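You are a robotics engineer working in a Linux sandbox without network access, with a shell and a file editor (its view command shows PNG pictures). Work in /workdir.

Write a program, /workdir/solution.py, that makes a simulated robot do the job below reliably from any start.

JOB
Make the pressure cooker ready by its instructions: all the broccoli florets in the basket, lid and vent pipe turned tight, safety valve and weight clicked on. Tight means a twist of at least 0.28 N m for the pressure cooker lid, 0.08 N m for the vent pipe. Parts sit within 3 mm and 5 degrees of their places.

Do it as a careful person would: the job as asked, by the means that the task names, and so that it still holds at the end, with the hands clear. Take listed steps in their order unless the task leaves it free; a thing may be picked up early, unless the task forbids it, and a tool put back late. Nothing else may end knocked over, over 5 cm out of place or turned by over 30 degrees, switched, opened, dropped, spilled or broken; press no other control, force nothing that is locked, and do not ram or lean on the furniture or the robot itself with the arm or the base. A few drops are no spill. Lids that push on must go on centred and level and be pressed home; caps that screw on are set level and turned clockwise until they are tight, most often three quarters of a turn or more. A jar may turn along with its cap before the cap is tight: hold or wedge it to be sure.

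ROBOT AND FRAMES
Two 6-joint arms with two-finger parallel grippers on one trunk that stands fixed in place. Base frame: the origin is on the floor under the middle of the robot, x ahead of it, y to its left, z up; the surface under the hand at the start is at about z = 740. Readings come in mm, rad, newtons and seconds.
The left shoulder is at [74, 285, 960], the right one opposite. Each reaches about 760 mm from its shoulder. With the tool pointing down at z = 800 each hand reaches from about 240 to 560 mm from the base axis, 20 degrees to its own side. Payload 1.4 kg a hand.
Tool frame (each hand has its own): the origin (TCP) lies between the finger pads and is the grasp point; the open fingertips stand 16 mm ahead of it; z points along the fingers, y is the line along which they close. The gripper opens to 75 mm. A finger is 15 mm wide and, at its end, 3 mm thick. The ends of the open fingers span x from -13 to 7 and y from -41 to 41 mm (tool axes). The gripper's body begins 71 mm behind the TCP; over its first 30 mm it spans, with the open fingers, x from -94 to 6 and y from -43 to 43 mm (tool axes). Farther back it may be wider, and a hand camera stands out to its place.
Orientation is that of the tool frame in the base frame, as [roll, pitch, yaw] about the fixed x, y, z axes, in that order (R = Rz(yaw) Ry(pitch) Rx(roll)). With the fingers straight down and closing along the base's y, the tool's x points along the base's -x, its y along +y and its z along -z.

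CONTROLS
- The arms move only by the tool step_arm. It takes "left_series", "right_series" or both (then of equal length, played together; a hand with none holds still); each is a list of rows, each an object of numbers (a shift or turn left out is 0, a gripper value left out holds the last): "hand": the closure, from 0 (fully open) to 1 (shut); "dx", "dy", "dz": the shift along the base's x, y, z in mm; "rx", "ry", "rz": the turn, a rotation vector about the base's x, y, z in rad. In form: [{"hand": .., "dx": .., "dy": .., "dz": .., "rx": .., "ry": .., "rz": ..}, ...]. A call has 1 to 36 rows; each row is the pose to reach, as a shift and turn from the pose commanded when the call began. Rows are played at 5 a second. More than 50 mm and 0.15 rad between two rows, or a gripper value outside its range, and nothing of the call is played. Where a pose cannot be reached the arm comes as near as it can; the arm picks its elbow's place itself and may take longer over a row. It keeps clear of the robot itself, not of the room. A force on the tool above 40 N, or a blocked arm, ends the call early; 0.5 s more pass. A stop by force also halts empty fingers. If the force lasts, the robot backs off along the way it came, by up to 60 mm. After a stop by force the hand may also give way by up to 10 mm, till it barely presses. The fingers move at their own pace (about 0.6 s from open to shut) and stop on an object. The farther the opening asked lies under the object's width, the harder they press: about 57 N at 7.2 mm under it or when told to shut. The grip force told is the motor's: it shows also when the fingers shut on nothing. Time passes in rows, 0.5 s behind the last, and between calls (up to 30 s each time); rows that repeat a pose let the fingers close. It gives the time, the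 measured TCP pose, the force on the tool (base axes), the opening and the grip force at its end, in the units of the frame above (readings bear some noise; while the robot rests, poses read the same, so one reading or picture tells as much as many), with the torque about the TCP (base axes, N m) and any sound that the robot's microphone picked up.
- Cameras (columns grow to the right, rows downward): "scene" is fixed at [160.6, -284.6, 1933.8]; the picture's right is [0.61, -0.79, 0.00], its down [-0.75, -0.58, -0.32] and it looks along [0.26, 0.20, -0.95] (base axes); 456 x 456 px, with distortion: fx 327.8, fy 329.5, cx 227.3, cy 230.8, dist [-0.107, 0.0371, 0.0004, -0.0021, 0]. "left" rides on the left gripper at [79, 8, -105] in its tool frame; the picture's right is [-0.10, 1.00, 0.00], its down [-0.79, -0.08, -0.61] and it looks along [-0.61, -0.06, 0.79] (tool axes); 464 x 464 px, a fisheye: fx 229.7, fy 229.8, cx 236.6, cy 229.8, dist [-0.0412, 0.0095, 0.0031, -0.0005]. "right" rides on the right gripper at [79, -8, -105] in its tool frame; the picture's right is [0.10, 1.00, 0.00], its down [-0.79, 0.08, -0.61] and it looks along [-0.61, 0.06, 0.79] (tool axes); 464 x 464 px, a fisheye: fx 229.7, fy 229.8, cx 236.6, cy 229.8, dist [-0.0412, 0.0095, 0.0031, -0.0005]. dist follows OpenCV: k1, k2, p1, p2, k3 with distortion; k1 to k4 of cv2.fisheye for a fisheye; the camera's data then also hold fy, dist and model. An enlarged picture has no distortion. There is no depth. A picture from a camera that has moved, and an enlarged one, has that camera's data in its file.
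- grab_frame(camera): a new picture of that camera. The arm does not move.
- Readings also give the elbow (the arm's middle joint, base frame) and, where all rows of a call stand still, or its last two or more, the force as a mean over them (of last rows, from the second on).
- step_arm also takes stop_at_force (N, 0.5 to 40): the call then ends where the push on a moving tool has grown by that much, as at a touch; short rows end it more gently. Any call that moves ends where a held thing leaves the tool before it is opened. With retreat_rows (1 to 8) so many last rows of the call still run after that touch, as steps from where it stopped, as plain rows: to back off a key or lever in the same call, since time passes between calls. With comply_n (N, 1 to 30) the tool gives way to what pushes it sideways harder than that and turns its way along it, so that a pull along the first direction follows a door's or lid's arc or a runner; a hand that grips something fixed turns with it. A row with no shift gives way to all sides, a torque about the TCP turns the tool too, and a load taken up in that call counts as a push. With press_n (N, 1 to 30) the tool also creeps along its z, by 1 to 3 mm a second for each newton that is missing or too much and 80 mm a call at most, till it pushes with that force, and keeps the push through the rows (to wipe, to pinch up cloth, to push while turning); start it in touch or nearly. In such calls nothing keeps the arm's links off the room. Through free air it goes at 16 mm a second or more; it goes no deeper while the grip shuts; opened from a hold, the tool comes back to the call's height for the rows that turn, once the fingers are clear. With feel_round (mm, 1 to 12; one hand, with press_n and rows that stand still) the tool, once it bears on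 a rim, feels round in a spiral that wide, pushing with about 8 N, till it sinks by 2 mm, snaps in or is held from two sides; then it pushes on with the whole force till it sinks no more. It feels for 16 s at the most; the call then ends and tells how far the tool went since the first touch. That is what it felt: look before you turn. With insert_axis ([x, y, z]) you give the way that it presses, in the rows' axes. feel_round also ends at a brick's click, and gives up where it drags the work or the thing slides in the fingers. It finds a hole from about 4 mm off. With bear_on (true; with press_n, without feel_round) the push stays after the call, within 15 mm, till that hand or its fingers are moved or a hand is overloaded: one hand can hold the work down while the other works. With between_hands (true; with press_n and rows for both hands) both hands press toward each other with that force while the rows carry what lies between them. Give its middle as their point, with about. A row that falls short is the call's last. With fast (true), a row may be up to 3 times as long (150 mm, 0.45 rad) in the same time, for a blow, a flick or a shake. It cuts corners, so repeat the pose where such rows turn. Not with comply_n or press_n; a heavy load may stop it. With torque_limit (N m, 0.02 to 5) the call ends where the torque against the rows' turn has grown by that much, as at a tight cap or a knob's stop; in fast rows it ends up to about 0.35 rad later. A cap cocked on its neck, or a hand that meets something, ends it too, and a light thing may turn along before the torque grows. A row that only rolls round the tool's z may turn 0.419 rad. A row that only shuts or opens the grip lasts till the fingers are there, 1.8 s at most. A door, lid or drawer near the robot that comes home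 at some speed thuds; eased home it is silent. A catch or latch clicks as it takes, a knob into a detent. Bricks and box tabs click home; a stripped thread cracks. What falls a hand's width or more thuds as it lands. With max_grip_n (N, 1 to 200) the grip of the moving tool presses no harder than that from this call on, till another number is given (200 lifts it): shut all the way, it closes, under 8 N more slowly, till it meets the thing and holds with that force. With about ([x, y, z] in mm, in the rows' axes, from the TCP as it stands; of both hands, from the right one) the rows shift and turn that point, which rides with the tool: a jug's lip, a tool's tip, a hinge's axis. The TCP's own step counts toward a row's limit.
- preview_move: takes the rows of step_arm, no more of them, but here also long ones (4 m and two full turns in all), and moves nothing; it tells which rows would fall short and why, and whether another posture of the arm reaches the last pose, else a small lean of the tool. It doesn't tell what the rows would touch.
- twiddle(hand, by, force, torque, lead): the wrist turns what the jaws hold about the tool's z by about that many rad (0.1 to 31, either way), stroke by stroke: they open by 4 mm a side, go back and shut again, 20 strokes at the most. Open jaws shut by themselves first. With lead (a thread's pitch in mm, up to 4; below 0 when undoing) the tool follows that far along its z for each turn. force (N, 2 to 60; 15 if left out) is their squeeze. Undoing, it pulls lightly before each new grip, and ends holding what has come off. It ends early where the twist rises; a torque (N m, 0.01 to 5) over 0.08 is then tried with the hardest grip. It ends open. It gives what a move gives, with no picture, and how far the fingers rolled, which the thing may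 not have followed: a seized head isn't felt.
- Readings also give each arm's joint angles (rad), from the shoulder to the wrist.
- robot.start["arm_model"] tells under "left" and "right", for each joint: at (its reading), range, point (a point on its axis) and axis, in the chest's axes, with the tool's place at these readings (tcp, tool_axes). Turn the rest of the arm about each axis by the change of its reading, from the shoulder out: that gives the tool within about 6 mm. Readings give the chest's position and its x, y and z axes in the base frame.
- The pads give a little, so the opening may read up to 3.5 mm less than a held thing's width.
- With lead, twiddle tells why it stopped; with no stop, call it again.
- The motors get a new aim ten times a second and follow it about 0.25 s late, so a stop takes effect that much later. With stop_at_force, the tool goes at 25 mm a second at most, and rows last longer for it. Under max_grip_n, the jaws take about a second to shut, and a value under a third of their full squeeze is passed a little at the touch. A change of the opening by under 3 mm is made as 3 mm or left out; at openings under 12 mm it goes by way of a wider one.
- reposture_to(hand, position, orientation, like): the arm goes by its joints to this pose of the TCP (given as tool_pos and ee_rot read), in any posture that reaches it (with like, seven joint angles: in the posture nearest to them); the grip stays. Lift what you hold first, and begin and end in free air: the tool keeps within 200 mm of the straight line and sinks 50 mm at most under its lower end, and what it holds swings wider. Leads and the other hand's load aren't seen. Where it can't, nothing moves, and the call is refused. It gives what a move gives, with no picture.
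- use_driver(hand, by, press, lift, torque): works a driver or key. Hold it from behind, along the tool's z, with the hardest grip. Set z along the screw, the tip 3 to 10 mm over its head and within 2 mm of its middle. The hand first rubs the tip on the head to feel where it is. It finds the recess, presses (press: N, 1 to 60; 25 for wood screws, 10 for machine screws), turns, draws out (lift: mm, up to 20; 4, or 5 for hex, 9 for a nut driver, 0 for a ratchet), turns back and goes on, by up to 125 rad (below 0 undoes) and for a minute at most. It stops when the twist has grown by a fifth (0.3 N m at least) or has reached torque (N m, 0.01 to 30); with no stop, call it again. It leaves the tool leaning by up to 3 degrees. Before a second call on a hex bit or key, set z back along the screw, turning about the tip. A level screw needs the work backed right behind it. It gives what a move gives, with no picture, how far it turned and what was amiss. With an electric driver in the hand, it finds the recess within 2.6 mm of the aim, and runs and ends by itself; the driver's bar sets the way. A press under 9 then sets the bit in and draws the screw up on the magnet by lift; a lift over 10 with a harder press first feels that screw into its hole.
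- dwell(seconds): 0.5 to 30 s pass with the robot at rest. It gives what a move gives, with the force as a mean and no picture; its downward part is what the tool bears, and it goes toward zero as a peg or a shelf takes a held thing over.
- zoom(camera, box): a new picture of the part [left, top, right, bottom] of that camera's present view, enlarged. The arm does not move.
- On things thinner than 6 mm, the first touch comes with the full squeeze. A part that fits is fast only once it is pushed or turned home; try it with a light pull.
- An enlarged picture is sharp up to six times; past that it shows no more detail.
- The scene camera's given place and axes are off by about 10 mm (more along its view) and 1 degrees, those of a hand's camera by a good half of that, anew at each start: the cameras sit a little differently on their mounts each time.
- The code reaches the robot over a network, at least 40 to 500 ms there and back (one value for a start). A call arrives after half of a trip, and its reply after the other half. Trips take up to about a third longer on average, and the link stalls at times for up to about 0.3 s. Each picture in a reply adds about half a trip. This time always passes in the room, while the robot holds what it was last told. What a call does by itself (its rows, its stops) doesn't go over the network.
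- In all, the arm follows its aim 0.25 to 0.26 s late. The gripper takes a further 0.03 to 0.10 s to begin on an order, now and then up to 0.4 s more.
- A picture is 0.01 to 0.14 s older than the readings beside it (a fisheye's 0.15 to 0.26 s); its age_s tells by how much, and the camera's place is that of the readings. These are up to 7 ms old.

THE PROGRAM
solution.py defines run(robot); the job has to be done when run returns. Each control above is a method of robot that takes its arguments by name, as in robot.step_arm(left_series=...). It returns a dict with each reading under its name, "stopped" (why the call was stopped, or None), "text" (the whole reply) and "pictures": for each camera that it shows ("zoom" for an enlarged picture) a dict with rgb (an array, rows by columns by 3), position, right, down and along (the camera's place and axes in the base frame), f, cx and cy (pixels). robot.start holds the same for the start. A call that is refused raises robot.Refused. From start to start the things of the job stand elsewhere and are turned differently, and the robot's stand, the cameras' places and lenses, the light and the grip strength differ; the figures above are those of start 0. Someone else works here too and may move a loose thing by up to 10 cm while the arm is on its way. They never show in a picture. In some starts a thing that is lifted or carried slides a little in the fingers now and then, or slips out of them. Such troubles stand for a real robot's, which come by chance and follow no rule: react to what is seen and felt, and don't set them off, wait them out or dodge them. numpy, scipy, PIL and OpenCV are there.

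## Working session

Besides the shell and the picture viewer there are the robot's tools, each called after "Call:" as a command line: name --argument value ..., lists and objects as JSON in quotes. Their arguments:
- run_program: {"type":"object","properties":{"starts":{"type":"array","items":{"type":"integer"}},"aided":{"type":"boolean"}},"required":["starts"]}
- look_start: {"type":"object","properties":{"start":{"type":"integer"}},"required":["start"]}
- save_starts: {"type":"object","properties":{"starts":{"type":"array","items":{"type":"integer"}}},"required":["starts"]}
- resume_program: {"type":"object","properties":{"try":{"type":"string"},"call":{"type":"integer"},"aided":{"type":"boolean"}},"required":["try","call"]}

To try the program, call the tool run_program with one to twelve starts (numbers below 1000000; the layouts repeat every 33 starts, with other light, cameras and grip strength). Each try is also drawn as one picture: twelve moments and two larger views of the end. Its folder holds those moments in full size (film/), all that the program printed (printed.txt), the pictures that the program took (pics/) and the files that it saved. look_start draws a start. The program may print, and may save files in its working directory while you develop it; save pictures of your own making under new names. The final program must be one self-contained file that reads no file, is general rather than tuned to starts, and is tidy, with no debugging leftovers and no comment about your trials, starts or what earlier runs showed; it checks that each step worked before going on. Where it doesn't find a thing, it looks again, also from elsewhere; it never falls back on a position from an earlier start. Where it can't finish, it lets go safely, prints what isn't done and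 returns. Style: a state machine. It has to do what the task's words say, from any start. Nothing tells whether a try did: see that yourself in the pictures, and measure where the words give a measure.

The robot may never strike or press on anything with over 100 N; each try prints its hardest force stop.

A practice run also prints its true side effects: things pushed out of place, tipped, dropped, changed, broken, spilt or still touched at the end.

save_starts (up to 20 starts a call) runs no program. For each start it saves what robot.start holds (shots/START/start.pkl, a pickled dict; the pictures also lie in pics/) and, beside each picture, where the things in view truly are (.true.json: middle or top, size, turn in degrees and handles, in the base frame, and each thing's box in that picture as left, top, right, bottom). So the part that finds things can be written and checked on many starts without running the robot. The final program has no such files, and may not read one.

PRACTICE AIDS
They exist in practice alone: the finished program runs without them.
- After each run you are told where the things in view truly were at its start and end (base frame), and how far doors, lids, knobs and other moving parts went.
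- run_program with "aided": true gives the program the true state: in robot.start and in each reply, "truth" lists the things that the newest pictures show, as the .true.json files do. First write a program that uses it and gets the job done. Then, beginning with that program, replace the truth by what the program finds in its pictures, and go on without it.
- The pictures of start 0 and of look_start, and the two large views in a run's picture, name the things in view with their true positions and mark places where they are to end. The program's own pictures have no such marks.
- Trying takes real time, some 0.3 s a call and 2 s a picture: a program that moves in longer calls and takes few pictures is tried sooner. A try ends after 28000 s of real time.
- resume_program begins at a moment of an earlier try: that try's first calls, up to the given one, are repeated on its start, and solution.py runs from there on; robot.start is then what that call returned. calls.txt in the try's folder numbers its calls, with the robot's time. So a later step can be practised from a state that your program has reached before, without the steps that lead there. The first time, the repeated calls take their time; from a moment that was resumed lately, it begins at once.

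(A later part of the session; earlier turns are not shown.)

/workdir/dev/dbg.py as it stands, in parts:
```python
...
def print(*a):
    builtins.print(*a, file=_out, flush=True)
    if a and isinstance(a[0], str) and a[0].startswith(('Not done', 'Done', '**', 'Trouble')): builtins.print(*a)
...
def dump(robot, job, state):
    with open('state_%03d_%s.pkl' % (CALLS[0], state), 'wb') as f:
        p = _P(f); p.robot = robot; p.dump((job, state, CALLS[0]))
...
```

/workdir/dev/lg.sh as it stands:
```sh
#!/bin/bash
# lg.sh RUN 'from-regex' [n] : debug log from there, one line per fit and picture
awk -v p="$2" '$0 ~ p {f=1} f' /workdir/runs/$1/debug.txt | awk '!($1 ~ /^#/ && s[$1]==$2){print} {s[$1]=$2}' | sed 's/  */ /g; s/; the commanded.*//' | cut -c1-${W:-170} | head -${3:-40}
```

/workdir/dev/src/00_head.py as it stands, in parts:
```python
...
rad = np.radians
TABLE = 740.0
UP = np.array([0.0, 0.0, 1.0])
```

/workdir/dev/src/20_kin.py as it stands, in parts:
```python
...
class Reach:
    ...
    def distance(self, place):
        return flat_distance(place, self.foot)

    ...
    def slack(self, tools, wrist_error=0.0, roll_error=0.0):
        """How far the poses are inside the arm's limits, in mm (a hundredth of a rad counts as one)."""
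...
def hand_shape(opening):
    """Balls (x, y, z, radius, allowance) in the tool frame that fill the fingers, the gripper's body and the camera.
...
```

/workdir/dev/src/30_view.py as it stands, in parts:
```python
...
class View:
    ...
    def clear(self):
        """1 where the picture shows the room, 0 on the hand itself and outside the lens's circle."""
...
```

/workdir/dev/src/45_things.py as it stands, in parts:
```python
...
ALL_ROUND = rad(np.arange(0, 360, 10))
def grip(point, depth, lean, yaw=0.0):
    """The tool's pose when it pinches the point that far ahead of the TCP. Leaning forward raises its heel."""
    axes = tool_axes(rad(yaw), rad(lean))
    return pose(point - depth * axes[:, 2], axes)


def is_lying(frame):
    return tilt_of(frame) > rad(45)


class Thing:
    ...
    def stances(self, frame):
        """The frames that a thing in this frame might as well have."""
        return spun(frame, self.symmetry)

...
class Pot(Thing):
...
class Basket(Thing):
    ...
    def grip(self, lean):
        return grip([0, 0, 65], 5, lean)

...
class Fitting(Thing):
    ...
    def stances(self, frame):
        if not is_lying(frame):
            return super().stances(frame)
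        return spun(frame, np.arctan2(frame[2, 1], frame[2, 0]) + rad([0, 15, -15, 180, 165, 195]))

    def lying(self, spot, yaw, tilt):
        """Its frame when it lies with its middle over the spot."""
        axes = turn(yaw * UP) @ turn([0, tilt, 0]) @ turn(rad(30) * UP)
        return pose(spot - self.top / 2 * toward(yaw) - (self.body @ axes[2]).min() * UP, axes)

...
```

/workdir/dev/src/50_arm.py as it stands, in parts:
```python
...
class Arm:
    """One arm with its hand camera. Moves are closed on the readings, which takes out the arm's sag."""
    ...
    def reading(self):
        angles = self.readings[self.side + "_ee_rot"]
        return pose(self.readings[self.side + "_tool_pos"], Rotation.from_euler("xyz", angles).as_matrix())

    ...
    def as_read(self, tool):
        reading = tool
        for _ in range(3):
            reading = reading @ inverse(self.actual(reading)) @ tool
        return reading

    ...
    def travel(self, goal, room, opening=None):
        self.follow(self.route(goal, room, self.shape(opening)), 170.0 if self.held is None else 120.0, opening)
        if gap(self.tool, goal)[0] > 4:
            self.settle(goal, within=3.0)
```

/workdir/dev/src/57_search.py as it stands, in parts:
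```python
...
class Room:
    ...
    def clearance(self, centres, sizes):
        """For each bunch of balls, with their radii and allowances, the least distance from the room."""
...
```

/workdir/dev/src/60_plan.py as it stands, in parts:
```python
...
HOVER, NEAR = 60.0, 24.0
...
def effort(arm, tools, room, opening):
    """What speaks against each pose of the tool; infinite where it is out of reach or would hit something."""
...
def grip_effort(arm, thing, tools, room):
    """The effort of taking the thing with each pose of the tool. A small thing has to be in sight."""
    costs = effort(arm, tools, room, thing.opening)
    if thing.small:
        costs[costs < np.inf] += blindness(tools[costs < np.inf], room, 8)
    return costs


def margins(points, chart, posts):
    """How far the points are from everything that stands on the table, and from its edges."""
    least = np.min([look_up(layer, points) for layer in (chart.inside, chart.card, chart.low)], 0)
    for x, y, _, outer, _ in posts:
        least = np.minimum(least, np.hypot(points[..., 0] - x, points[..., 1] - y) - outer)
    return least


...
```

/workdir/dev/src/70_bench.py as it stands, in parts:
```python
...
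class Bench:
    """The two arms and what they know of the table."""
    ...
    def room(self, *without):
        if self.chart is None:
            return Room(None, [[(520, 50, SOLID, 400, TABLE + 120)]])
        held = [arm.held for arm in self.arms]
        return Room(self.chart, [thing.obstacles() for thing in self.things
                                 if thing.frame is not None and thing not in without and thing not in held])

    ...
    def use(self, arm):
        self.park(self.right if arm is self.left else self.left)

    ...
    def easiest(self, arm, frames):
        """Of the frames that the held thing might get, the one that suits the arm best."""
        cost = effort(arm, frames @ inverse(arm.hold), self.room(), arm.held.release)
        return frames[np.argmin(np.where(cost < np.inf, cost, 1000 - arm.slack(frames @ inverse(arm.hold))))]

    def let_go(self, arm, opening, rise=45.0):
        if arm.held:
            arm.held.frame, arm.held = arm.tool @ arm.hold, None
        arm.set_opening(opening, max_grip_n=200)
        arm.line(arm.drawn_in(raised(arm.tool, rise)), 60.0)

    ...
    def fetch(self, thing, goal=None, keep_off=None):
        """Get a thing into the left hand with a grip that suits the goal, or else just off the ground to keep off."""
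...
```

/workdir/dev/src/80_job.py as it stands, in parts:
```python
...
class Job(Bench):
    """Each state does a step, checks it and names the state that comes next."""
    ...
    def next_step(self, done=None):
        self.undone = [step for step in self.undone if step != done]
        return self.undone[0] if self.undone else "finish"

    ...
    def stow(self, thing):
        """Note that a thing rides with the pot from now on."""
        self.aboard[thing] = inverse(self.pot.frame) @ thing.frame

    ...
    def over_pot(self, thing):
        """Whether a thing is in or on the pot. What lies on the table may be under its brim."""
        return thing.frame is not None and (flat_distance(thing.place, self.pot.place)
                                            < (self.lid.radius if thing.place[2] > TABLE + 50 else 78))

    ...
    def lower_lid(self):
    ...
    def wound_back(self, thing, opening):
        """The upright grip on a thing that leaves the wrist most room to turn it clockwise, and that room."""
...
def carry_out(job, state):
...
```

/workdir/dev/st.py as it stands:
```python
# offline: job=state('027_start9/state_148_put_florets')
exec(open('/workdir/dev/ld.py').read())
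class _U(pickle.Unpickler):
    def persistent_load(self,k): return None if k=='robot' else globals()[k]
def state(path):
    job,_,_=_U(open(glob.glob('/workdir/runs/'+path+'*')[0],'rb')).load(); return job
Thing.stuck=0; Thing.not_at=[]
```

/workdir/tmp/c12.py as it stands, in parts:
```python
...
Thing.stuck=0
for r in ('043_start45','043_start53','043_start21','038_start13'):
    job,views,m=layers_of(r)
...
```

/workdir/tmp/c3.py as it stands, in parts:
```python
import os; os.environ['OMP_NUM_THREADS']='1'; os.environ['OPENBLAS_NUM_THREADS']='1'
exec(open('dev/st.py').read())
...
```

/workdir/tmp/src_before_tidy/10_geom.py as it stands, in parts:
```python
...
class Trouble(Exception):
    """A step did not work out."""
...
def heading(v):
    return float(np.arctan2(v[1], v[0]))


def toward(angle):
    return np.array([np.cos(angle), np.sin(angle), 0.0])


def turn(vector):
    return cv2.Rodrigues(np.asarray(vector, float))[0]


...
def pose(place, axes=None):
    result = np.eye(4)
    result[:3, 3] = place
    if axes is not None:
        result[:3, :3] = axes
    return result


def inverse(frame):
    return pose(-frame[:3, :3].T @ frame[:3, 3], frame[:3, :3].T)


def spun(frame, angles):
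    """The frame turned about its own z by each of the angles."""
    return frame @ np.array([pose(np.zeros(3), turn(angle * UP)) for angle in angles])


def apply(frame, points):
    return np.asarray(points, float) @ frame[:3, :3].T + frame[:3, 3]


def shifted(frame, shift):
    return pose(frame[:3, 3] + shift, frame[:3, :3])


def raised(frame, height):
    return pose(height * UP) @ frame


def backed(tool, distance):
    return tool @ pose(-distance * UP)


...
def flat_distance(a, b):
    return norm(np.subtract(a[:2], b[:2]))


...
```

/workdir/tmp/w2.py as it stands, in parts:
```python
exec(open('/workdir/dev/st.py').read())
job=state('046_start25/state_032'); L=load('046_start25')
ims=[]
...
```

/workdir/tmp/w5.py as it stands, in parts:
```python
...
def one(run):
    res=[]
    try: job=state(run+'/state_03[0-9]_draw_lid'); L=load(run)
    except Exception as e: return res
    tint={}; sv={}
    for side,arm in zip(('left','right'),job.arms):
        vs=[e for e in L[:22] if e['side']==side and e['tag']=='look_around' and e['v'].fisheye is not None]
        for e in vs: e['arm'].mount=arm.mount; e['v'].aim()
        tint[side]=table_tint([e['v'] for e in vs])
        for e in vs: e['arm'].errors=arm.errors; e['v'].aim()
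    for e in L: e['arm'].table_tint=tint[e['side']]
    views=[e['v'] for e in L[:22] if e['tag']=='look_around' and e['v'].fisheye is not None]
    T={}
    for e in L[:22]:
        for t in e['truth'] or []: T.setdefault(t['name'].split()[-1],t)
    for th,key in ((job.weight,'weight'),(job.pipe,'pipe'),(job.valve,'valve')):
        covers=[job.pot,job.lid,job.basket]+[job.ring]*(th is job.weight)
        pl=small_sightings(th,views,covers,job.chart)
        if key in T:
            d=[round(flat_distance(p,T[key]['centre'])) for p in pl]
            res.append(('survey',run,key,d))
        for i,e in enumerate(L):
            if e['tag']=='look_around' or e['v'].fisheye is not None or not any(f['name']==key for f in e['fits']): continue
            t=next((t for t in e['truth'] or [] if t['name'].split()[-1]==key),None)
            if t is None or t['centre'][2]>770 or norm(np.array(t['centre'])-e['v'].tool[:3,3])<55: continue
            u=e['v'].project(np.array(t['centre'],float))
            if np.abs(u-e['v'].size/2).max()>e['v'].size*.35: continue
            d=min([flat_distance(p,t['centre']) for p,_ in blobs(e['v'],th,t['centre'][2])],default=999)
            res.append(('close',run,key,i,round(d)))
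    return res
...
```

Call:
run_program --starts '[25,30,28,63,58,61,35,36]' --aided true

```text
start 25: the program ran to its end; ended at 956 s after 506 calls; force stops 0; side effects: none; picture: runs/047_start25/film.png
truly, at the start (base frame, mm): pressure cooker pot middle [470.0, 60.0, 797.0], turned -90.0 degrees; steamer trivet middle [315.0, 265.0, 752.0], turned -68.0 degrees; steamer basket middle [335.0, -140.0, 777.0], turned -90.0 degrees; broccoli floret middle [280.0, 135.0, 768.0], turned -90.0 degrees; broccoli floret middle [309.0, 55.0, 769.0], turned 4.0 degrees; broccoli floret middle [280.0, -15.0, 768.0], turned -90.0 degrees; sealing ring middle [484.0, -316.0, 759.0], turned -85.0 degrees; pressure cooker lid middle [612.0, 380.0, 769.0], turned 138.0 degrees; safety valve middle [427.0, 525.0, 750.0], turned 150.0 degrees; vent pipe middle [330.0, -275.0, 748.0], turned -109.0 degrees; pressure weight middle [253.0, -343.0, 756.0], turned -94.0 degrees; cream prep board middle [285.0, 60.0, 744.0], turned -90.0 degrees; long drying board middle [484.0, -316.0, 747.0], turned -85.0 degrees; valve holder middle [310.0, 410.0, 744.0], turned -90.0 degrees; instruction leaflet middle [716.0, -167.0, 873.0], turned -91.0 degrees
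truly, at the end (base frame, mm): pressure cooker pot middle [417.0, 261.0, 797.0], turned -4.0 degrees; pressure cooker lid middle [417.0, 261.0, 874.0], turned 94.0 degrees; safety valve middle [420.0, 209.0, 882.0], turned 95.0 degrees; vent pipe middle [413.0, 313.0, 887.0], turned 17.0 degrees; pressure weight middle [413.0, 313.0, 903.0], turned -11.0 degrees; valve holder middle [310.0, 410.0, 744.0], turned -90.0 degrees; long drying board middle [484.0, -316.0, 747.0], turned -85.0 degrees
Trouble: the left arm was stopped: stopped in row 3 (left hand): the held thing left the tool; the commanded pose is now the measured one.
Done.

start 30: the program ran to its end; ended at 399 s after 179 calls; force stops 0; side effects: none; picture: runs/047_start30/film.png
truly, at the start (base frame, mm): pressure cooker pot middle [670.0, 10.0, 797.0], turned -90.0 degrees; steamer trivet middle [533.0, 212.0, 752.0], turned -82.0 degrees; steamer basket middle [517.0, -235.0, 777.0], turned -88.0 degrees; broccoli floret middle [480.0, 85.0, 768.0], turned -90.0 degrees; broccoli floret middle [441.0, 10.0, 764.0], turned 107.0 degrees; broccoli floret middle [480.0, -65.0, 768.0], turned -90.0 degrees; sealing ring middle [720.0, -392.0, 759.0], turned -77.0 degrees; pressure cooker lid middle [747.0, 353.0, 769.0], turned -40.0 degrees; safety valve middle [449.0, 345.0, 750.0], turned 149.0 degrees; vent pipe middle [574.0, -366.0, 748.0], turned 154.0 degrees; pressure weight middle [495.0, -388.0, 756.0], turned -163.0 degrees; valve holder middle [510.0, 360.0, 744.0], turned -90.0 degrees; cream prep board middle [485.0, 10.0, 744.0], turned -90.0 degrees
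truly, at the end (base frame, mm): pressure cooker pot middle [474.0, 247.0, 797.0], turned -5.0 degrees; steamer trivet middle [475.0, 247.0, 758.0], turned -72.0 degrees; steamer basket middle [678.0, -18.0, 777.0], turned -69.0 degrees; broccoli floret middle [480.0, 85.0, 768.0], turned -90.0 degrees; broccoli floret middle [441.0, 10.0, 764.0], turned 107.0 degrees; broccoli floret middle [480.0, -65.0, 768.0], turned -90.0 degrees; sealing ring middle [720.0, -392.0, 759.0], turned -77.0 degrees; pressure cooker lid middle [721.0, 344.0, 769.0], turned -39.0 degrees; safety valve middle [441.0, 436.0, 750.0], turned 158.0 degrees; vent pipe middle [574.0, -366.0, 748.0], turned 154.0 degrees; pressure weight middle [495.0, -388.0, 756.0], turned -163.0 degrees; valve holder middle [510.0, 360.0, 744.0], turned -90.0 degrees
Trouble: the left arm was stopped: stopped in row 4 (left hand): the held thing left the tool; the commanded pose is now the measured one.
Trouble: there is no way to take the basket.
Trouble: there is no way to take the basket.
Trouble: there is no way to take the basket.
Not done: basket on the trivet, florets in the basket, sealing ring on the pot, lid on the pot, lid turned tight, vent pipe turned tight, safety valve clicked on, weight clicked on

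start 28: the program ran to its end; ended at 1218 s after 647 calls; force stops 0; side effects: none; picture: runs/047_start28/film.png
truly, at the start (base frame, mm): pressure cooker pot middle [620.0, 10.0, 797.0], turned -90.0 degrees; steamer trivet middle [491.0, 214.0, 752.0], turned -68.0 degrees; steamer basket middle [485.0, -190.0, 777.0], turned -90.0 degrees; broccoli floret middle [447.0, 83.0, 768.0], turned -91.0 degrees; broccoli floret middle [431.0, 10.0, 769.0], turned 125.0 degrees; broccoli floret middle [470.0, -68.0, 768.0], turned -79.0 degrees; sealing ring middle [559.0, -388.0, 759.0], turned -71.0 degrees; pressure cooker lid middle [643.0, 266.0, 769.0], turned -100.0 degrees; safety valve middle [392.0, 378.0, 750.0], turned -93.0 degrees; vent pipe middle [371.0, -225.0, 748.0], turned -163.0 degrees; pressure weight middle [374.0, -339.0, 756.0], turned 45.0 degrees; valve holder middle [460.0, 360.0, 744.0], turned -90.0 degrees; cream prep board middle [451.0, 9.0, 744.0], turned -91.0 degrees; long drying board middle [559.0, -388.0, 747.0], turned -71.0 degrees
truly, at the end (base frame, mm): pressure cooker pot middle [431.0, 214.0, 797.0], turned -14.0 degrees; pressure cooker lid middle [431.0, 214.0, 874.0], turned -158.0 degrees; safety valve middle [479.0, 234.0, 882.0], turned -41.0 degrees; vent pipe middle [383.0, 194.0, 887.0], turned -103.0 degrees; pressure weight middle [383.0, 194.0, 903.0], turned -8.0 degrees; valve holder middle [460.0, 360.0, 744.0], turned -90.0 degrees; long drying board middle [559.0, -388.0, 747.0], turned -71.0 degrees
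Trouble: the left arm was stopped: stopped in row 5 (left hand): the held thing left the tool; the commanded pose is now the measured one.
Done.

start 63: the program ran to its end; ended at 1243 s after 693 calls; force stops 0; side effects: none; picture: runs/047_start63/film.png
truly, at the start (base frame, mm): pressure cooker pot middle [670.0, 10.0, 797.0], turned -90.0 degrees; steamer trivet middle [533.0, 212.0, 752.0], turned -82.0 degrees; steamer basket middle [517.0, -235.0, 777.0], turned -88.0 degrees; broccoli floret middle [480.0, 85.0, 768.0], turned -90.0 degrees; broccoli floret middle [441.0, 10.0, 764.0], turned 107.0 degrees; broccoli floret middle [480.0, -65.0, 768.0], turned -90.0 degrees; sealing ring middle [720.0, -392.0, 759.0], turned -77.0 degrees; pressure cooker lid middle [747.0, 353.0, 769.0], turned -40.0 degrees; safety valve middle [449.0, 345.0, 750.0], turned 149.0 degrees; vent pipe middle [574.0, -366.0, 748.0], turned 154.0 degrees; pressure weight middle [495.0, -388.0, 756.0], turned -163.0 degrees; valve holder middle [510.0, 360.0, 744.0], turned -90.0 degrees
truly, at the end (base frame, mm): pressure cooker pot middle [476.0, 245.0, 797.0], turned -14.0 degrees; pressure cooker lid middle [476.0, 245.0, 874.0], turned 128.0 degrees; safety valve middle [508.0, 204.0, 882.0], turned 19.0 degrees; vent pipe middle [444.0, 287.0, 887.0], turned -11.0 degrees; pressure weight middle [444.0, 287.0, 903.0], turned 179.0 degrees; valve holder middle [510.0, 360.0, 744.0], turned -90.0 degrees
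Trouble: the left arm was stopped: stopped in row 8 (left hand): the held thing left the tool; the commanded pose is now the measured one.
Done.

start 58: the program ran to its end; ended at 1022 s after 593 calls; force stops 0; side effects: none; picture: runs/047_start58/film.png
truly, at the start (base frame, mm): pressure cooker pot middle [470.0, 60.0, 797.0], turned -90.0 degrees; steamer trivet middle [315.0, 265.0, 752.0], turned -68.0 degrees; steamer basket middle [335.0, -140.0, 777.0], turned -90.0 degrees; broccoli floret middle [280.0, 135.0, 768.0], turned -90.0 degrees; broccoli floret middle [309.0, 55.0, 769.0], turned 4.0 degrees; broccoli floret middle [280.0, -15.0, 768.0], turned -90.0 degrees; sealing ring middle [484.0, -316.0, 759.0], turned -85.0 degrees; pressure cooker lid middle [612.0, 380.0, 769.0], turned 138.0 degrees; safety valve middle [427.0, 525.0, 750.0], turned 150.0 degrees; vent pipe middle [330.0, -275.0, 748.0], turned -109.0 degrees; pressure weight middle [253.0, -343.0, 756.0], turned -94.0 degrees; cream prep board middle [285.0, 60.0, 744.0], turned -90.0 degrees; valve holder middle [310.0, 410.0, 744.0], turned -90.0 degrees; long drying board middle [484.0, -316.0, 747.0], turned -85.0 degrees
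truly, at the end (base frame, mm): pressure cooker pot middle [417.0, 258.0, 797.0], turned -4.0 degrees; pressure cooker lid middle [417.0, 258.0, 874.0], turned 92.0 degrees; safety valve middle [419.0, 206.0, 882.0], turned 102.0 degrees; vent pipe middle [415.0, 310.0, 887.0], turned 77.0 degrees; pressure weight middle [415.0, 310.0, 903.0], turned 94.0 degrees; valve holder middle [310.0, 410.0, 744.0], turned -90.0 degrees; long drying board middle [484.0, -316.0, 747.0], turned -85.0 degrees
Trouble: the left arm was stopped: stopped in row 4 (left hand): the held thing left the tool; the commanded pose is now the measured one.
Trouble: the right arm was stopped: stopped in row 13 (right hand): the held thing left the tool; the commanded pose is now the measured one.
Done.

start 61: the program ran to its end; ended at 336 s after 189 calls; force stops 0; side effects: none; picture: runs/047_start61/film.png
truly, at the start (base frame, mm): pressure cooker pot middle [620.0, 10.0, 797.0], turned -90.0 degrees; steamer trivet middle [491.0, 214.0, 752.0], turned -68.0 degrees; steamer basket middle [485.0, -190.0, 777.0], turned -90.0 degrees; broccoli floret middle [447.0, 83.0, 768.0], turned -91.0 degrees; broccoli floret middle [431.0, 10.0, 769.0], turned 125.0 degrees; broccoli floret middle [470.0, -68.0, 768.0], turned -79.0 degrees; sealing ring middle [559.0, -388.0, 759.0], turned -71.0 degrees; pressure cooker lid middle [643.0, 266.0, 769.0], turned -100.0 degrees; safety valve middle [392.0, 378.0, 750.0], turned -93.0 degrees; vent pipe middle [371.0, -225.0, 748.0], turned -163.0 degrees; pressure weight middle [374.0, -339.0, 756.0], turned 45.0 degrees; valve holder middle [460.0, 360.0, 744.0], turned -90.0 degrees; cream prep board middle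 [451.0, 9.0, 744.0], turned -91.0 degrees; long drying board middle [559.0, -388.0, 747.0], turned -71.0 degrees
truly, at the end (base frame, mm): pressure cooker pot middle [431.0, 219.0, 797.0], turned -11.0 degrees; steamer basket middle [430.0, 220.0, 808.0], turned -51.0 degrees; broccoli floret middle [638.0, 535.0, 760.0], turned -46.0 degrees; broccoli floret middle [431.0, 10.0, 769.0], turned 125.0 degrees; broccoli floret middle [470.0, -68.0, 768.0], turned -79.0 degrees; sealing ring middle [559.0, -388.0, 759.0], turned -71.0 degrees; pressure cooker lid middle [479.0, 520.0, 769.0], turned -66.0 degrees; safety valve middle [392.0, 378.0, 750.0], turned -93.0 degrees; vent pipe middle [371.0, -225.0, 748.0], turned -163.0 degrees; pressure weight middle [374.0, -339.0, 756.0], turned 45.0 degrees; valve holder middle [460.0, 360.0, 744.0], turned -90.0 degrees; long drying board middle [559.0, -388.0, 747.0], turned -71.0 degrees
Trouble: there is no way to take the floret.
Trouble: there is no way to take the floret.
Trouble: there is no way to take the floret.
Trouble: there is no way to take the floret.
Not done: florets in the basket, sealing ring on the pot, lid on the pot, lid turned tight, vent pipe turned tight, safety valve clicked on, weight clicked on

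start 35: the program ran to its end; ended at 1012 s after 609 calls; force stops 0; side effects: none; picture: runs/047_start35/film.png
truly, at the start (base frame, mm): pressure cooker pot middle [629.0, 102.0, 797.0], turned -88.0 degrees; steamer trivet middle [443.0, 353.0, 752.0], turned -79.0 degrees; steamer basket middle [404.0, -78.0, 777.0], turned -93.0 degrees; broccoli floret middle [380.0, 235.0, 768.0], turned -90.0 degrees; broccoli floret middle [380.0, 160.0, 769.0], turned -90.0 degrees; broccoli floret middle [380.0, 85.0, 768.0], turned -90.0 degrees; sealing ring middle [628.0, -197.0, 759.0], turned -92.0 degrees; pressure cooker lid middle [745.0, 378.0, 769.0], turned -98.0 degrees; safety valve middle [362.0, 582.0, 750.0], turned -175.0 degrees; vent pipe middle [361.0, -196.0, 748.0], turned -21.0 degrees; pressure weight middle [447.0, -274.0, 756.0], turned 107.0 degrees; valve holder middle [410.0, 510.0, 744.0], turned -90.0 degrees; cream prep board middle [385.0, 160.0, 744.0], turned -90.0 degrees
truly, at the end (base frame, mm): pressure cooker pot middle [419.0, 390.0, 797.0], turned -160.0 degrees; pressure cooker lid middle [419.0, 390.0, 874.0], turned 127.0 degrees; safety valve middle [450.0, 349.0, 882.0], turned 89.0 degrees; vent pipe middle [388.0, 432.0, 887.0], turned -50.0 degrees; pressure weight middle [388.0, 432.0, 903.0], turned 130.0 degrees; valve holder middle [410.0, 510.0, 744.0], turned -90.0 degrees; cream prep board middle [385.0, 160.0, 744.0], turned -90.0 degrees
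Done.

start 36: the program ran to its end; ended at 946 s after 555 calls; force stops 0; side effects: none; picture: runs/047_start36/film.png
truly, at the start (base frame, mm): pressure cooker pot middle [520.0, 160.0, 797.0], turned -90.0 degrees; steamer trivet middle [417.0, 362.0, 752.0], turned -73.0 degrees; steamer basket middle [362.0, -50.0, 777.0], turned -89.0 degrees; broccoli floret middle [330.0, 235.0, 768.0], turned -90.0 degrees; broccoli floret middle [330.0, 160.0, 769.0], turned -90.0 degrees; broccoli floret middle [313.0, 81.0, 768.0], turned -159.0 degrees; sealing ring middle [557.0, -228.0, 759.0], turned -83.0 degrees; pressure cooker lid middle [668.0, 444.0, 769.0], turned -66.0 degrees; safety valve middle [494.0, 583.0, 750.0], turned 83.0 degrees; vent pipe middle [505.0, -37.0, 748.0], turned -71.0 degrees; pressure weight middle [388.0, -223.0, 756.0], turned 3.0 degrees; valve holder middle [360.0, 510.0, 744.0], turned -90.0 degrees; cream prep board middle [335.0, 160.0, 744.0], turned -90.0 degrees; long drying board middle [557.0, -228.0, 747.0], turned -83.0 degrees
truly, at the end (base frame, mm): pressure cooker pot middle [408.0, 391.0, 797.0], turned -155.0 degrees; pressure cooker lid middle [408.0, 391.0, 874.0], turned 112.0 degrees; safety valve middle [428.0, 343.0, 882.0], turned -91.0 degrees; vent pipe middle [389.0, 440.0, 887.0], turned 67.0 degrees; pressure weight middle [389.0, 440.0, 903.0], turned -174.0 degrees; valve holder middle [360.0, 510.0, 744.0], turned -90.0 degrees; long drying board middle [557.0, -228.0, 747.0], turned -83.0 degrees; cream prep board middle [335.0, 160.0, 744.0], turned -90.0 degrees
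Done.
```

```bash
cd /workdir; W=150 dev/lg.sh 047_start30 '== put_basket' 32; echo ------; W=150 dev/lg.sh 047_start61 '== clear_way' 200 | grep -v '^ #\|shut' | head -40
```

```text
== put_basket call 134 cpu 33
 plan basket: right cost 22.3 lean 45 roll 1 spot (array([634., -21., 740.]), '')
 #42 basket s0.55 v1.00 at [ 529.5 -231.3 734.1] tilt [0.2 0. ] d [14.3 2.1 -5.9] true [517.0, -235.0, 777.0] y-88 t0 err [12.6 3.7 -5.9]
 #43 basket s0.57 v1.00 at [ 526. -230.3 737.2] tilt [ 0.3 -0.1] d [-0.1 0.4 1.6] true [517.0, -235.0, 777.0] y-88 t0 err [ 9.2 4.6 -2.8]
 shut 16.8 force 55.9 moved [ 0.2 0. -0.1] F [-1.5 0.1 1.4]
 #44 basket s0.59 v0.95 at [ 518.7 -231.5 764.5] tilt [1.2 0.1] d [-0.9 0.1 0.7] true [512.0, -236.0, 802.0] y-88 t1 err [ 7.4 4.6 -0.5]
 #45 basket s0.63 v0.95 at [633.3 -21.3 765.2] tilt [0.3 0.1] d [-0.3 0.1 -0. ] true [626.0, -29.0, 800.0] y-68 t1 err [7.5 7.8 2.2]
 plan basket: left cost 9.0 lean 45 roll -1 spot None
 #46 basket s0.62 v1.00 at [620.5 -28.5 739.6] tilt [-0.3 1.1] d [-13.5 -7.5 -0.4] true [628.0, -27.0, 777.0] y-68 t0 err [-7.7 -0.7 -0.4]
 #47 basket s0.61 v1.00 at [619.6 -29.4 739.8] tilt [-0.2 1.1] d [-1.1 -2.2 0.2] true [628.0, -27.0, 777.0] y-68 t0 err [-8.5 -1.7 -0.2]
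 shut 16.8 force 56.1 moved [-0.4 -0.5 0.1] F [ 0. -0.7 1.5]
 #48 basket s0.61 v0.94 at [617.3 -26.7 762.6] tilt [0.6 0.4] d [ 1.4 -0.9 0.5] true [622.0, -27.0, 798.0] y-68 t1 err [-4.3 0.6 1.6]
 !! stopped left stopped in row 4 (left hand): the held thing left the tool
Trouble: the left arm was stopped: stopped in row 4 (left hand): the held thing left the tool
== recover call 166 cpu 35
 shut 0.0 force 38.2 moved [ 0.2 0.1 -0.8] F [ 2.3 -1.6 0.6]
 #49 pot s0.68 v0.91 at [460.6 252.1 739.8] tilt [-0.1 -0.1] d [2.1 3.8 0.7] true [474.0, 247.0, 797.0] y-5 t0 err [-13.4 5. -0.2]
== put_basket call 169 cpu 35
 #50 basket s0.20 v0.97 at [625. -31.9 755.2] tilt [-1.2 -0.3] d [ 4.5 -3.7 15.2] true [678.0, -18.0, 777.0] y-69 t0 err [-53.8 -14. 15.2]
 #51 basket s0.59 v0.95 at [684.6 -10.9 738.6] tilt [-0.4 -0.1] d [ 8.6 4.1 -1.4] true [678.0, -18.0, 777.0] y-69 t0 err [ 6.3 7.1 -1.4]
 plan basket None
Trouble: there is no way to take the basket.
== recover call 173 cpu 36
 #52 pot s0.70 v0.93 at [461.8 251.6 739.4] tilt [-0.1 -0. ] d [ 1.3 -0.4 -0.4] true [474.0, 247.0, 797.0] y-5 t0 err [-12.3 4.5 -0.6]
== put_basket call 176 cpu 36
 plan basket None
Trouble: there is no way to take the basket.
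== recover call 176 cpu 36
 #53 pot s0.70 v0.93 at [461.8 250. 739.5] tilt [-0.1 -0. ] d [ 0.2 -1.5 0.1] true [474.0, 247.0, 797.0] y-5 t0 err [-12.3 3. -0.5]
== put_basket call 178 cpu 36
 plan basket None
Trouble: there is no way to take the basket.
------
== clear_way call 32 cpu 24
 shadow trivet 0.3093522760091426 inf
 shadow safety valve 0.029402243522926676 1.2620014575079976
 shadow floret 0.09413594628663166 7.4544285906464935
 way [418. 222.] 366.3774146969215 ['lid', 'trivet', 'floret']
 plan lid: left cost 11.7 lean 30 roll 1 spot (array([472., 519., 740.]), '')
 plan trivet: left cost 15.9 lean 16 roll 3 spot (array([607., 384., 740.]), '')
 plan trivet: left cost 16.0 lean 17 roll 8 spot (array([607., 384., 740.]), '')
 plan floret: left cost 30.3 lean 40 roll 25 spot (array([643., 546., 740.]), '')
== slide_pot call 91 cpu 28
== put_trivet call 107 cpu 29
 plan trivet: left cost 5.3 lean 16 roll -9 spot None
 seated trivet [4.3 0.8 4.8] 0.17122252231935003
 seated trivet [-0.7 0.5 4.2] 0.24181815321091124
== put_basket call 145 cpu 31
 plan basket: left cost 6.3 lean 45 roll 0 spot None
 seated basket [ 0.9 -1. 29. ] 0.07557881396045196
== put_florets call 172 cpu 32
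 plan floret: left cost 22.5 lean 40 roll 15 spot (array([553., 366., 740.]), '')
 plan floret None
Trouble: there is no way to take the floret.
== recover call 182 cpu 36
== put_florets call 184 cpu 36
 plan floret None
Trouble: there is no way to take the floret.
== recover call 184 cpu 38
== put_florets call 186 cpu 38
 plan floret None
Trouble: there is no way to take the floret.
== recover call 186 cpu 40
== put_florets call 188 cpu 40
 plan floret None
Trouble: there is no way to take the floret.
== finish call 188 cpu 42
Not done: florets in the basket, sealing ring on the pot, lid on the pot, lid turned tight, vent pipe turned tight, safety valve clicked on, weight cl
```

```bash
cd /workdir && cat dev/plot.py | head -30; cat > tmp/r2.py <<'EOF'
exec(open('/workdir/dev/st.py').read())
job=state('047_start61/state_184_put_florets')
f=job.florets[0]; print([(t.name,t.place) for t in job.things], np.degrees(heading(f.frame[:,0])))
arm=job.left
for lean in (25,40,50,60):
    out=[]
    for yaw in (0,20,-20,40,-40,65,-65,90,-90,120,-120,155,-155,180):
        t=(f.frame@grip([-9*np.sin(rad(yaw))**2,0,20],7,lean,yaw))[None]
        sl=np.min([arm.slack(t), arm.slack(backed(t, NEAR)) + 4, arm.slack(raised(t, NEAR)) + 4], 0)[0]
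        if sl>-30: out.append('y%d sl%.0f cl%.0f/%.0f e%.1f'%(yaw,sl,arm.clearance(job.room(f),t,hand_shape(68))[0],arm.clearance(job.room(f,job.lid),t,hand_shape(68))[0],grip_effort(arm,f,t,job.room(f))[0]))
    print(lean,out)
job=state('047_start30/state_176_put_basket'); b=job.basket
for arm in job.arms:
  for lean in (45,52,58,64):
    t=b.stances(b.frame)@b.grip(lean); c=effort(arm,t,job.room(b),b.opening); i=arm.slack(t).argmax()
    print(arm.side,lean,'slack %.0f clear %.0f cost %.1f'%(arm.slack(t)[i],arm.clearance(job.room(b),t[i][None],hand_shape(42))[0],c.min()))
EOF
python3 tmp/r2.py
```

```text
import sys,json,glob; sys.path.insert(0,'dev')
from ld import *
def things(k):
    T={}
    for f in glob.glob('/workdir/shots/%d/pics/*.true.json'%k):
        for t in json.load(open(f))['things']: T[(t['name'],tuple(t['centre']))]=t
    return list(T.values())
SC=.36
def P(x,y): return (int((700-y)*SC),int((1000-x)*SC))
def draw(k):
    im=np.full((int(850*SC),int(1400*SC),3),255,np.uint8)
    for y in (300,-300):
        for r in (300,410,520): cv2.circle(im,P(60,y),int(r*SC),(220,220,255),1)
    for t in things(k):
        n=t['name'].split()[-1]; c=t['centre']; s=t['size']; col={'pot':(0,0,0),'lid':(120,120,120),'ring':(0,0,255),'floret':(0,160,0),'valve':(255,0,0),'pipe':(200,150,0),'basket':(150,0,150),'trivet':(0,150,150)}.get(n,(90,60,0))
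        if n in('board','leaflet','pot','pipe'):
            sx,sy=(s[0],s[1]) if n=='board' else (244,50) if n=='pot' else (17,32) if n=='pipe' else s[:2]
            b=cv2.boxPoints(((c[0],c[1]),(sx,sy),t['yaw'])); cv2.polylines(im,[np.array([P(*p) for p in b])],True,col,1)
        if n not in('board','leaflet','pipe'): cv2.circle(im,P(*c[:2]),int(s[1]/2*SC),col,1 if s[1]>60 else -1)
        if n=='floret' or n=='pipe': cv2.putText(im,'%d/%d'%(t['yaw'],t['tilt']),P(c[0]-45,c[1]+30),0,.3,(0,0,0))
    cv2.putText(im,str(k),(5,20),0,.7,(0,0,0)); return im
if __name__=='__main__':
    ims=[draw(k) for k in range(12)]
    cv2.imwrite('tmp/a.png',np.vstack([np.hstack(ims[i:i+3]) for i in range(0,12,3)])[...,::-1])
[('pot', array([419.74, 215.71, 743.42])), ('lid', array([472., 519., 740.])), ('basket', array([418.99, 216.92, 772.41])), ('trivet', array([420.34, 215.12, 747.59])), ('ring', array([ 542.21, -391.47,  755.  ])), ('vent pipe', array([ 358.51, -225.78,  740.  ])), ('safety valve', array([380.77, 375.08, 740.  ])), ('weight', array([ 356.49, -340.02,  740.  ])), ('floret', array([657.38, 558.94, 740.  ])), ('floret', array([413.4 ,   4.94, 748.  ])), ('floret', array([461.95, -69.35, 748.  ]))] 40.0
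25 []
40 ['y0 sl-3 cl12/20 einf', 'y20 sl-22 cl20/20 einf', 'y-20 sl3 cl-1/20 einf', 'y-40 sl-5 cl1/20 einf']
50 ['y0 sl32 cl-14/11 einf', 'y20 sl8 cl11/11 e8.7', 'y-20 sl39 cl-14/11 einf', 'y-40 sl29 cl-14/11 einf', 'y-65 sl-10 cl-5/11 einf']
60 ['y0 sl61 cl-32/-16 einf', 'y20 sl33 cl-16/-16 einf', 'y-20 sl69 cl-41/-16 einf', 'y40 sl-17 cl-16/-16 einf', 'y-40 sl57 cl-41/-16 einf', 'y-65 sl12 cl-22/-16 einf']
left 45 slack -28 clear 54 cost inf
left 52 slack -2 clear 45 cost inf
left 58 slack 17 clear 31 cost 5.6
left 64 slack 33 clear 16 cost 4.6
right 45 slack -18 clear 39 cost inf
right 52 slack 7 clear 29 cost 7.1
right 58 slack 26 clear 26 cost 4.1
right 64 slack 42 clear 11 cost 4.6
```

```bash
cd /workdir && cat > dev/dry.py <<'EOF'
# dry.py [layouts|-] [seeds] : planner dry run from the surveyed states, with noise, slips and pushes
import os; os.environ['OMP_NUM_THREADS']=os.environ['OPENBLAS_NUM_THREADS']='1'
exec(open('/workdir/dev/st.py').read())
import builtins, traceback, time
from multiprocessing import Pool
cv2.setNumThreads(1)
OUT=[]; RNG=[None]; JOB=[None]; P_SLIP=float(os.environ.get('SLIP',.05)); P_PUSH=float(os.environ.get('PUSH',.03))
def print(*a): OUT.append(' '.join(str(x) for x in a))
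def set_tool(arm,tool):
    r=arm.as_read(tool); arm.readings[arm.side+'_tool_pos']=r[:3,3]; arm.readings[arm.side+'_ee_rot']=Rotation.from_matrix(r[:3,:3]).as_euler('xyz')
def free_place(job,thing,near,spread):
    posts=job.room(thing).posts.copy()
    for i,p in enumerate(posts):
        if p[2]==77: posts[i,3]=80 if thing.small else 88
    posts=posts[~((posts[:,3]==16)&(posts[:,4]>TABLE+80))]
    for k in range(300):
        p=near[:2]+RNG[0].normal(0,spread+k/4,2)
        if margins(p[None],job.chart,posts)[0]>thing.radius*(.8 if thing.small else 1): return p
    return near[:2]
def lay(job,thing,p,fallen):
    level=job.chart.level(p); yaw=RNG[0].uniform(0,6.28)
    if isinstance(thing,Fitting) and (is_lying(thing.frame) and not fallen or fallen and RNG[0].random()<.7): return thing.lying(np.r_[p,level],yaw,thing.tilts[-1]),level
    return pose([*p,level],turn(yaw*UP)),level
def play(self,path,opening=None,rest=1,**o):
    job=JOB[0]; self.stopped=None; job.calls+=1
    if opening is not None: self.readings[self.side+'_opening']=opening
    if self.held is not None and self.origin and len(path)>8 and RNG[0].random()<P_SLIP:
        t=path[int(len(path)*RNG[0].random()**2*.6)]; set_tool(self,t); th=self.held
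        at=(t@self.hold)[:3,3]+t[:3,2]*[1,1,0]*RNG[0].uniform(0,70)
        if flat_distance(at,job.pot.place)>100:
            th.true=lay(job,th,free_place(job,th,at,12),True); print('SLIP',th.name,th.true[0][:3,3])
            self.readings[self.side+'_opening']=0.; self.stopped='slip'; self.lost=True; return False
    set_tool(self,path[-1]); return True
Arm.play=play
def shut(self,squeeze):
    self.readings[self.side+'_opening']=0. if getattr(self,'lost',0) else np.mean(JOB[0].target.width); self.lost=False
Arm.shut=shut
def reveal(thing):
    thing.frame,thing.level=thing.true; thing.true=None; thing.fitted=True
def sight(self,arm,thing,spread):
    self.target=thing
    if getattr(thing,'true',None) is None and spread==15 and not self.over_pot(thing) and RNG[0].random()<P_PUSH and type(thing) not in (FarLid,FarthestLid):
        for k in range(20):
            p=free_place(self,thing,thing.place+RNG[0].uniform(30,80)*toward(RNG[0].uniform(0,6.28)),3)
            if min(a.reach.distance(p) for a in self.arms)<max(620,min(a.reach.distance(thing.place) for a in self.arms)): 
                thing.true=lay(self,thing,p,False); print('PUSH',thing.name,p); break
    if getattr(thing,'true',None) is not None:
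        near=flat_distance(thing.true[0][:3,3],thing.place)<spread+10
        if near: reveal(thing)
        return near
    if getattr(thing,'seen',None)!=(thing.mark,arm.side):
        thing.frame=shifted(thing.frame,[*RNG[0].normal(0,9 if isinstance(thing,Floret) else 5,2),0]); thing.seen=(thing.mark,arm.side)
    thing.fitted=True; return True
def search(self,arm,thing):
    if getattr(thing,'true',None) is not None: reveal(thing)
    elif thing.frame is None: raise Trouble('lost')
Bench.sight,Bench.search=sight,search
def check_hold(self,arm,view=None): arm.held.frame=arm.tool@arm.hold
Bench.check_hold=check_hold
def look_at_far_lid(self): self.use(self.left); search(self,None,self.lid)
Bench.look_at_far_lid=look_at_far_lid
Job.look_into_pot=lambda self,*a,**k:None
Job.look_at_lid=lambda self:None
Job.sight_pot=lambda self,mark:None
Job.sight_lid=lambda self,*a:None
Pot.find_turn=lambda self,views,frame:frame
Job.find_in_pot=lambda self,thing,h,s:pose(h*UP)
def greens(self):
    f=next(f for f in self.florets if f not in self.aboard); c=apply(inverse(self.pot.frame),f.place)[:2]
    return np.vstack([self.greens,c+RNG[0].normal(0,9,(300,2))])
Job.greens_in_basket=greens
def put_lid(self):
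    self.lower_lid(); return self.next_step('put_lid')
Job.put_lid=put_lid
def tighten(self,thing,*a):
    tool,room=self.wound_back(thing,thing.opening); self.left.travel(raised(tool,30),self.room(),thing.opening); thing.wound=20.; return True
Job.tighten=tighten
def mount(self,thing,seat,above,mark,edges,mouth):
    arm,lid=self.left,self.lid; mouths=spun(pose(mouth),ALL_ROUND)
    self.fetch(thing,lid.frame@raised(mouths,-thing.depth))
    f=self.easiest(arm,lid.frame@raised(mouths,-thing.depth)); arm.travel(raised(f,30)@inverse(arm.hold),self.room()); set_tool(arm,f@inverse(arm.hold))
    if arm.slack(arm.tool[None])[0]<0: print('Trouble: seat out of reach',thing.name)
    self.let_go(arm,thing.release,30); self.stow(thing)
Job.mount=mount; Job.sits_on_lid=lambda *a:True; Job.click_on=lambda *a:None
_plan=plan_move
def plan_move(thing,*a,**k):
    m=_plan(thing,*a,**k)
    print('   plan',thing.name,thing.place,m and '%s %.1f lean %.0f %s'%(m.arm.side,m.cost,np.degrees(np.arccos(-m.tool[2,2])),m.spot and m.spot[0][:3,3])); return m
MOST_TROUBLES=4
STATES={}
for f in sorted(glob.glob('/workdir/runs/0*_start*/state_03[0-9]_draw_lid*')):
    run=f.split('/')[3]
    if run>='033' and (run,) not in [('043_start45',),('046_start25',)]: STATES.setdefault(int(run.split('start')[1])%33,{})[run]=1
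def one(args):
    layout,seed=args; OUT.clear(); RNG[0]=np.random.default_rng(layout*1000+seed)
    runs=list(STATES[layout]); run=runs[-1-seed%len(runs)]
    job=JOB[0]=state(run+'/state_03[0-9]_draw_lid'); job.calls=0
    for t in job.things:
        t.not_at=[]; t.stuck=0
        for k,v in vars(type(t)()).items(): vars(t).setdefault(k,v)
    if any(t.frame is None for t in job.things): return layout,seed,run,'unseen',0,[]
    try: carry_out(job,'draw_lid')
    except Exception: print('Not done CRASH',traceback.format_exc())
    open('/workdir/tmp/dry/%d_%d.txt'%(layout,seed),'w').write('\n'.join(OUT)+'\n')
    if not OUT[-1].startswith('Done'): pickle.dump(job,open('/workdir/tmp/dry/%d_%d.pkl'%(layout,seed),'wb'))
    return layout,seed,run,OUT[-1][:24],job.calls,[o[9:60] for o in OUT if o.startswith('Trouble') and 'slip' not in o]
if __name__=='__main__':
    os.makedirs('/workdir/tmp/dry',exist_ok=True)
    layouts=sorted(STATES) if len(sys.argv)<2 or sys.argv[1]=='-' else [int(x) for x in sys.argv[1].split(',')]
    seeds=eval('range(%s)'%(sys.argv[2] if len(sys.argv)>2 else '1'))
    with Pool(2) as p: R=p.map(one,[(l,s) for l in layouts for s in seeds],1)
    for r in R:
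        if r[3]!='Done.' or r[5]: builtins.print(r[0],r[1],r[3],dict(collections.Counter(r[5])))
    builtins.print(sum(r[3]=='Done.' for r in R),'of',len(R),'mean moves',np.mean([r[4] for r in R]),'layouts',layouts)
EOF
time python3 dev/dry.py 28,30 1; cat tmp/dry/30_0.txt | cut -c1-140
```

```text
2 of 2 mean moves 208.5 layouts [28, 30]
   pull FarLid 6.048787716822126 29.12991486381526 23.17561516725916 [-21.35 -21.07  -0.  ] [54.98 -1.61 -1.13] [ 4.84  0.85 53.44]
   pull FarthestLid 34.99440653571388 53.62603106509425 16.988027596853954 [-21.35 -21.07  -0.  ] [ 71.69  34.51 -79.38] [22.36 15.66 52.03]
   shadow trivet 0.39412595542939044 inf
   shadow safety valve 0.029900708323989146 inf
   shadow floret 0.35833130123200657 1.7002734229345173
   way [454. 258.] 396.1328186353663 ['trivet', 'safety valve']
   plan trivet [522.42 211.42 740.  ] left 8.2 lean 4 [499. 519. 740.]
   plan safety valve [432.75 349.92 740.  ] left 8.9 lean 0 [418. 438. 740.]
   plan trivet [499. 519. 740.] left 1.5 lean 10 None
   seated trivet [0. 0. 5.] 0.0
   plan basket [ 515.83 -232.44  740.  ] right 16.9 lean 0 [ 490. -201.  740.]
   plan basket [ 490. -201.  740.] left 9.5 lean 45 None
   seated basket [ 0.  0. 30.] 0.0
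   plan floret [483.83  88.   748.  ] left 2.5 lean 12 None
   greens 1200
   plan floret [434.11  11.3  740.  ] left 6.1 lean 0 None
   greens 2400
   plan floret [473.34 -61.55 748.  ] right 15.5 lean 12 [481. -48. 748.]
   plan floret [481. -48. 748.] left 3.9 lean 25 None
   greens 3600
   seated basket [ 0.  0. 30.] 0.0
   plan ring [ 716.53 -382.29  755.  ] right 26.6 lean 38 [490. -57. 748.]
   plan ring [490. -57. 748.] left 4.3 lean 0 None
   seated ring [  0.   0. 110.] 0.0
   plan lid [708.87 339.5  740.  ] left 19.8 lean 52 [508. 537. 740.]
   plan lid [508. 537. 740.] left 1.0 lean 0 None
PUSH lid [524.62 490.94]
   plan lid [524.62 490.94 740.  ] left 1.0 lean 0 None
   lid down at 105.99960186251826 [ 0.3  0.5 -0.1] None
   plan vent pipe [ 571.1  -351.47  740.  ] right 12.3 lean 15 [481.  24. 748.]
   plan vent pipe [481.  24. 748.] left 1.4 lean 0 None
   plan safety valve [418. 438. 740.] left 0.2 lean 0 None
   plan weight [ 495.25 -385.33  740.  ] right 15.2 lean 30 [481.  42. 748.]
   plan weight [481.  42. 748.] left 2.7 lean 0 None
Done.
real	0m20.159s
user	0m37.209s
sys	0m0.600s
```

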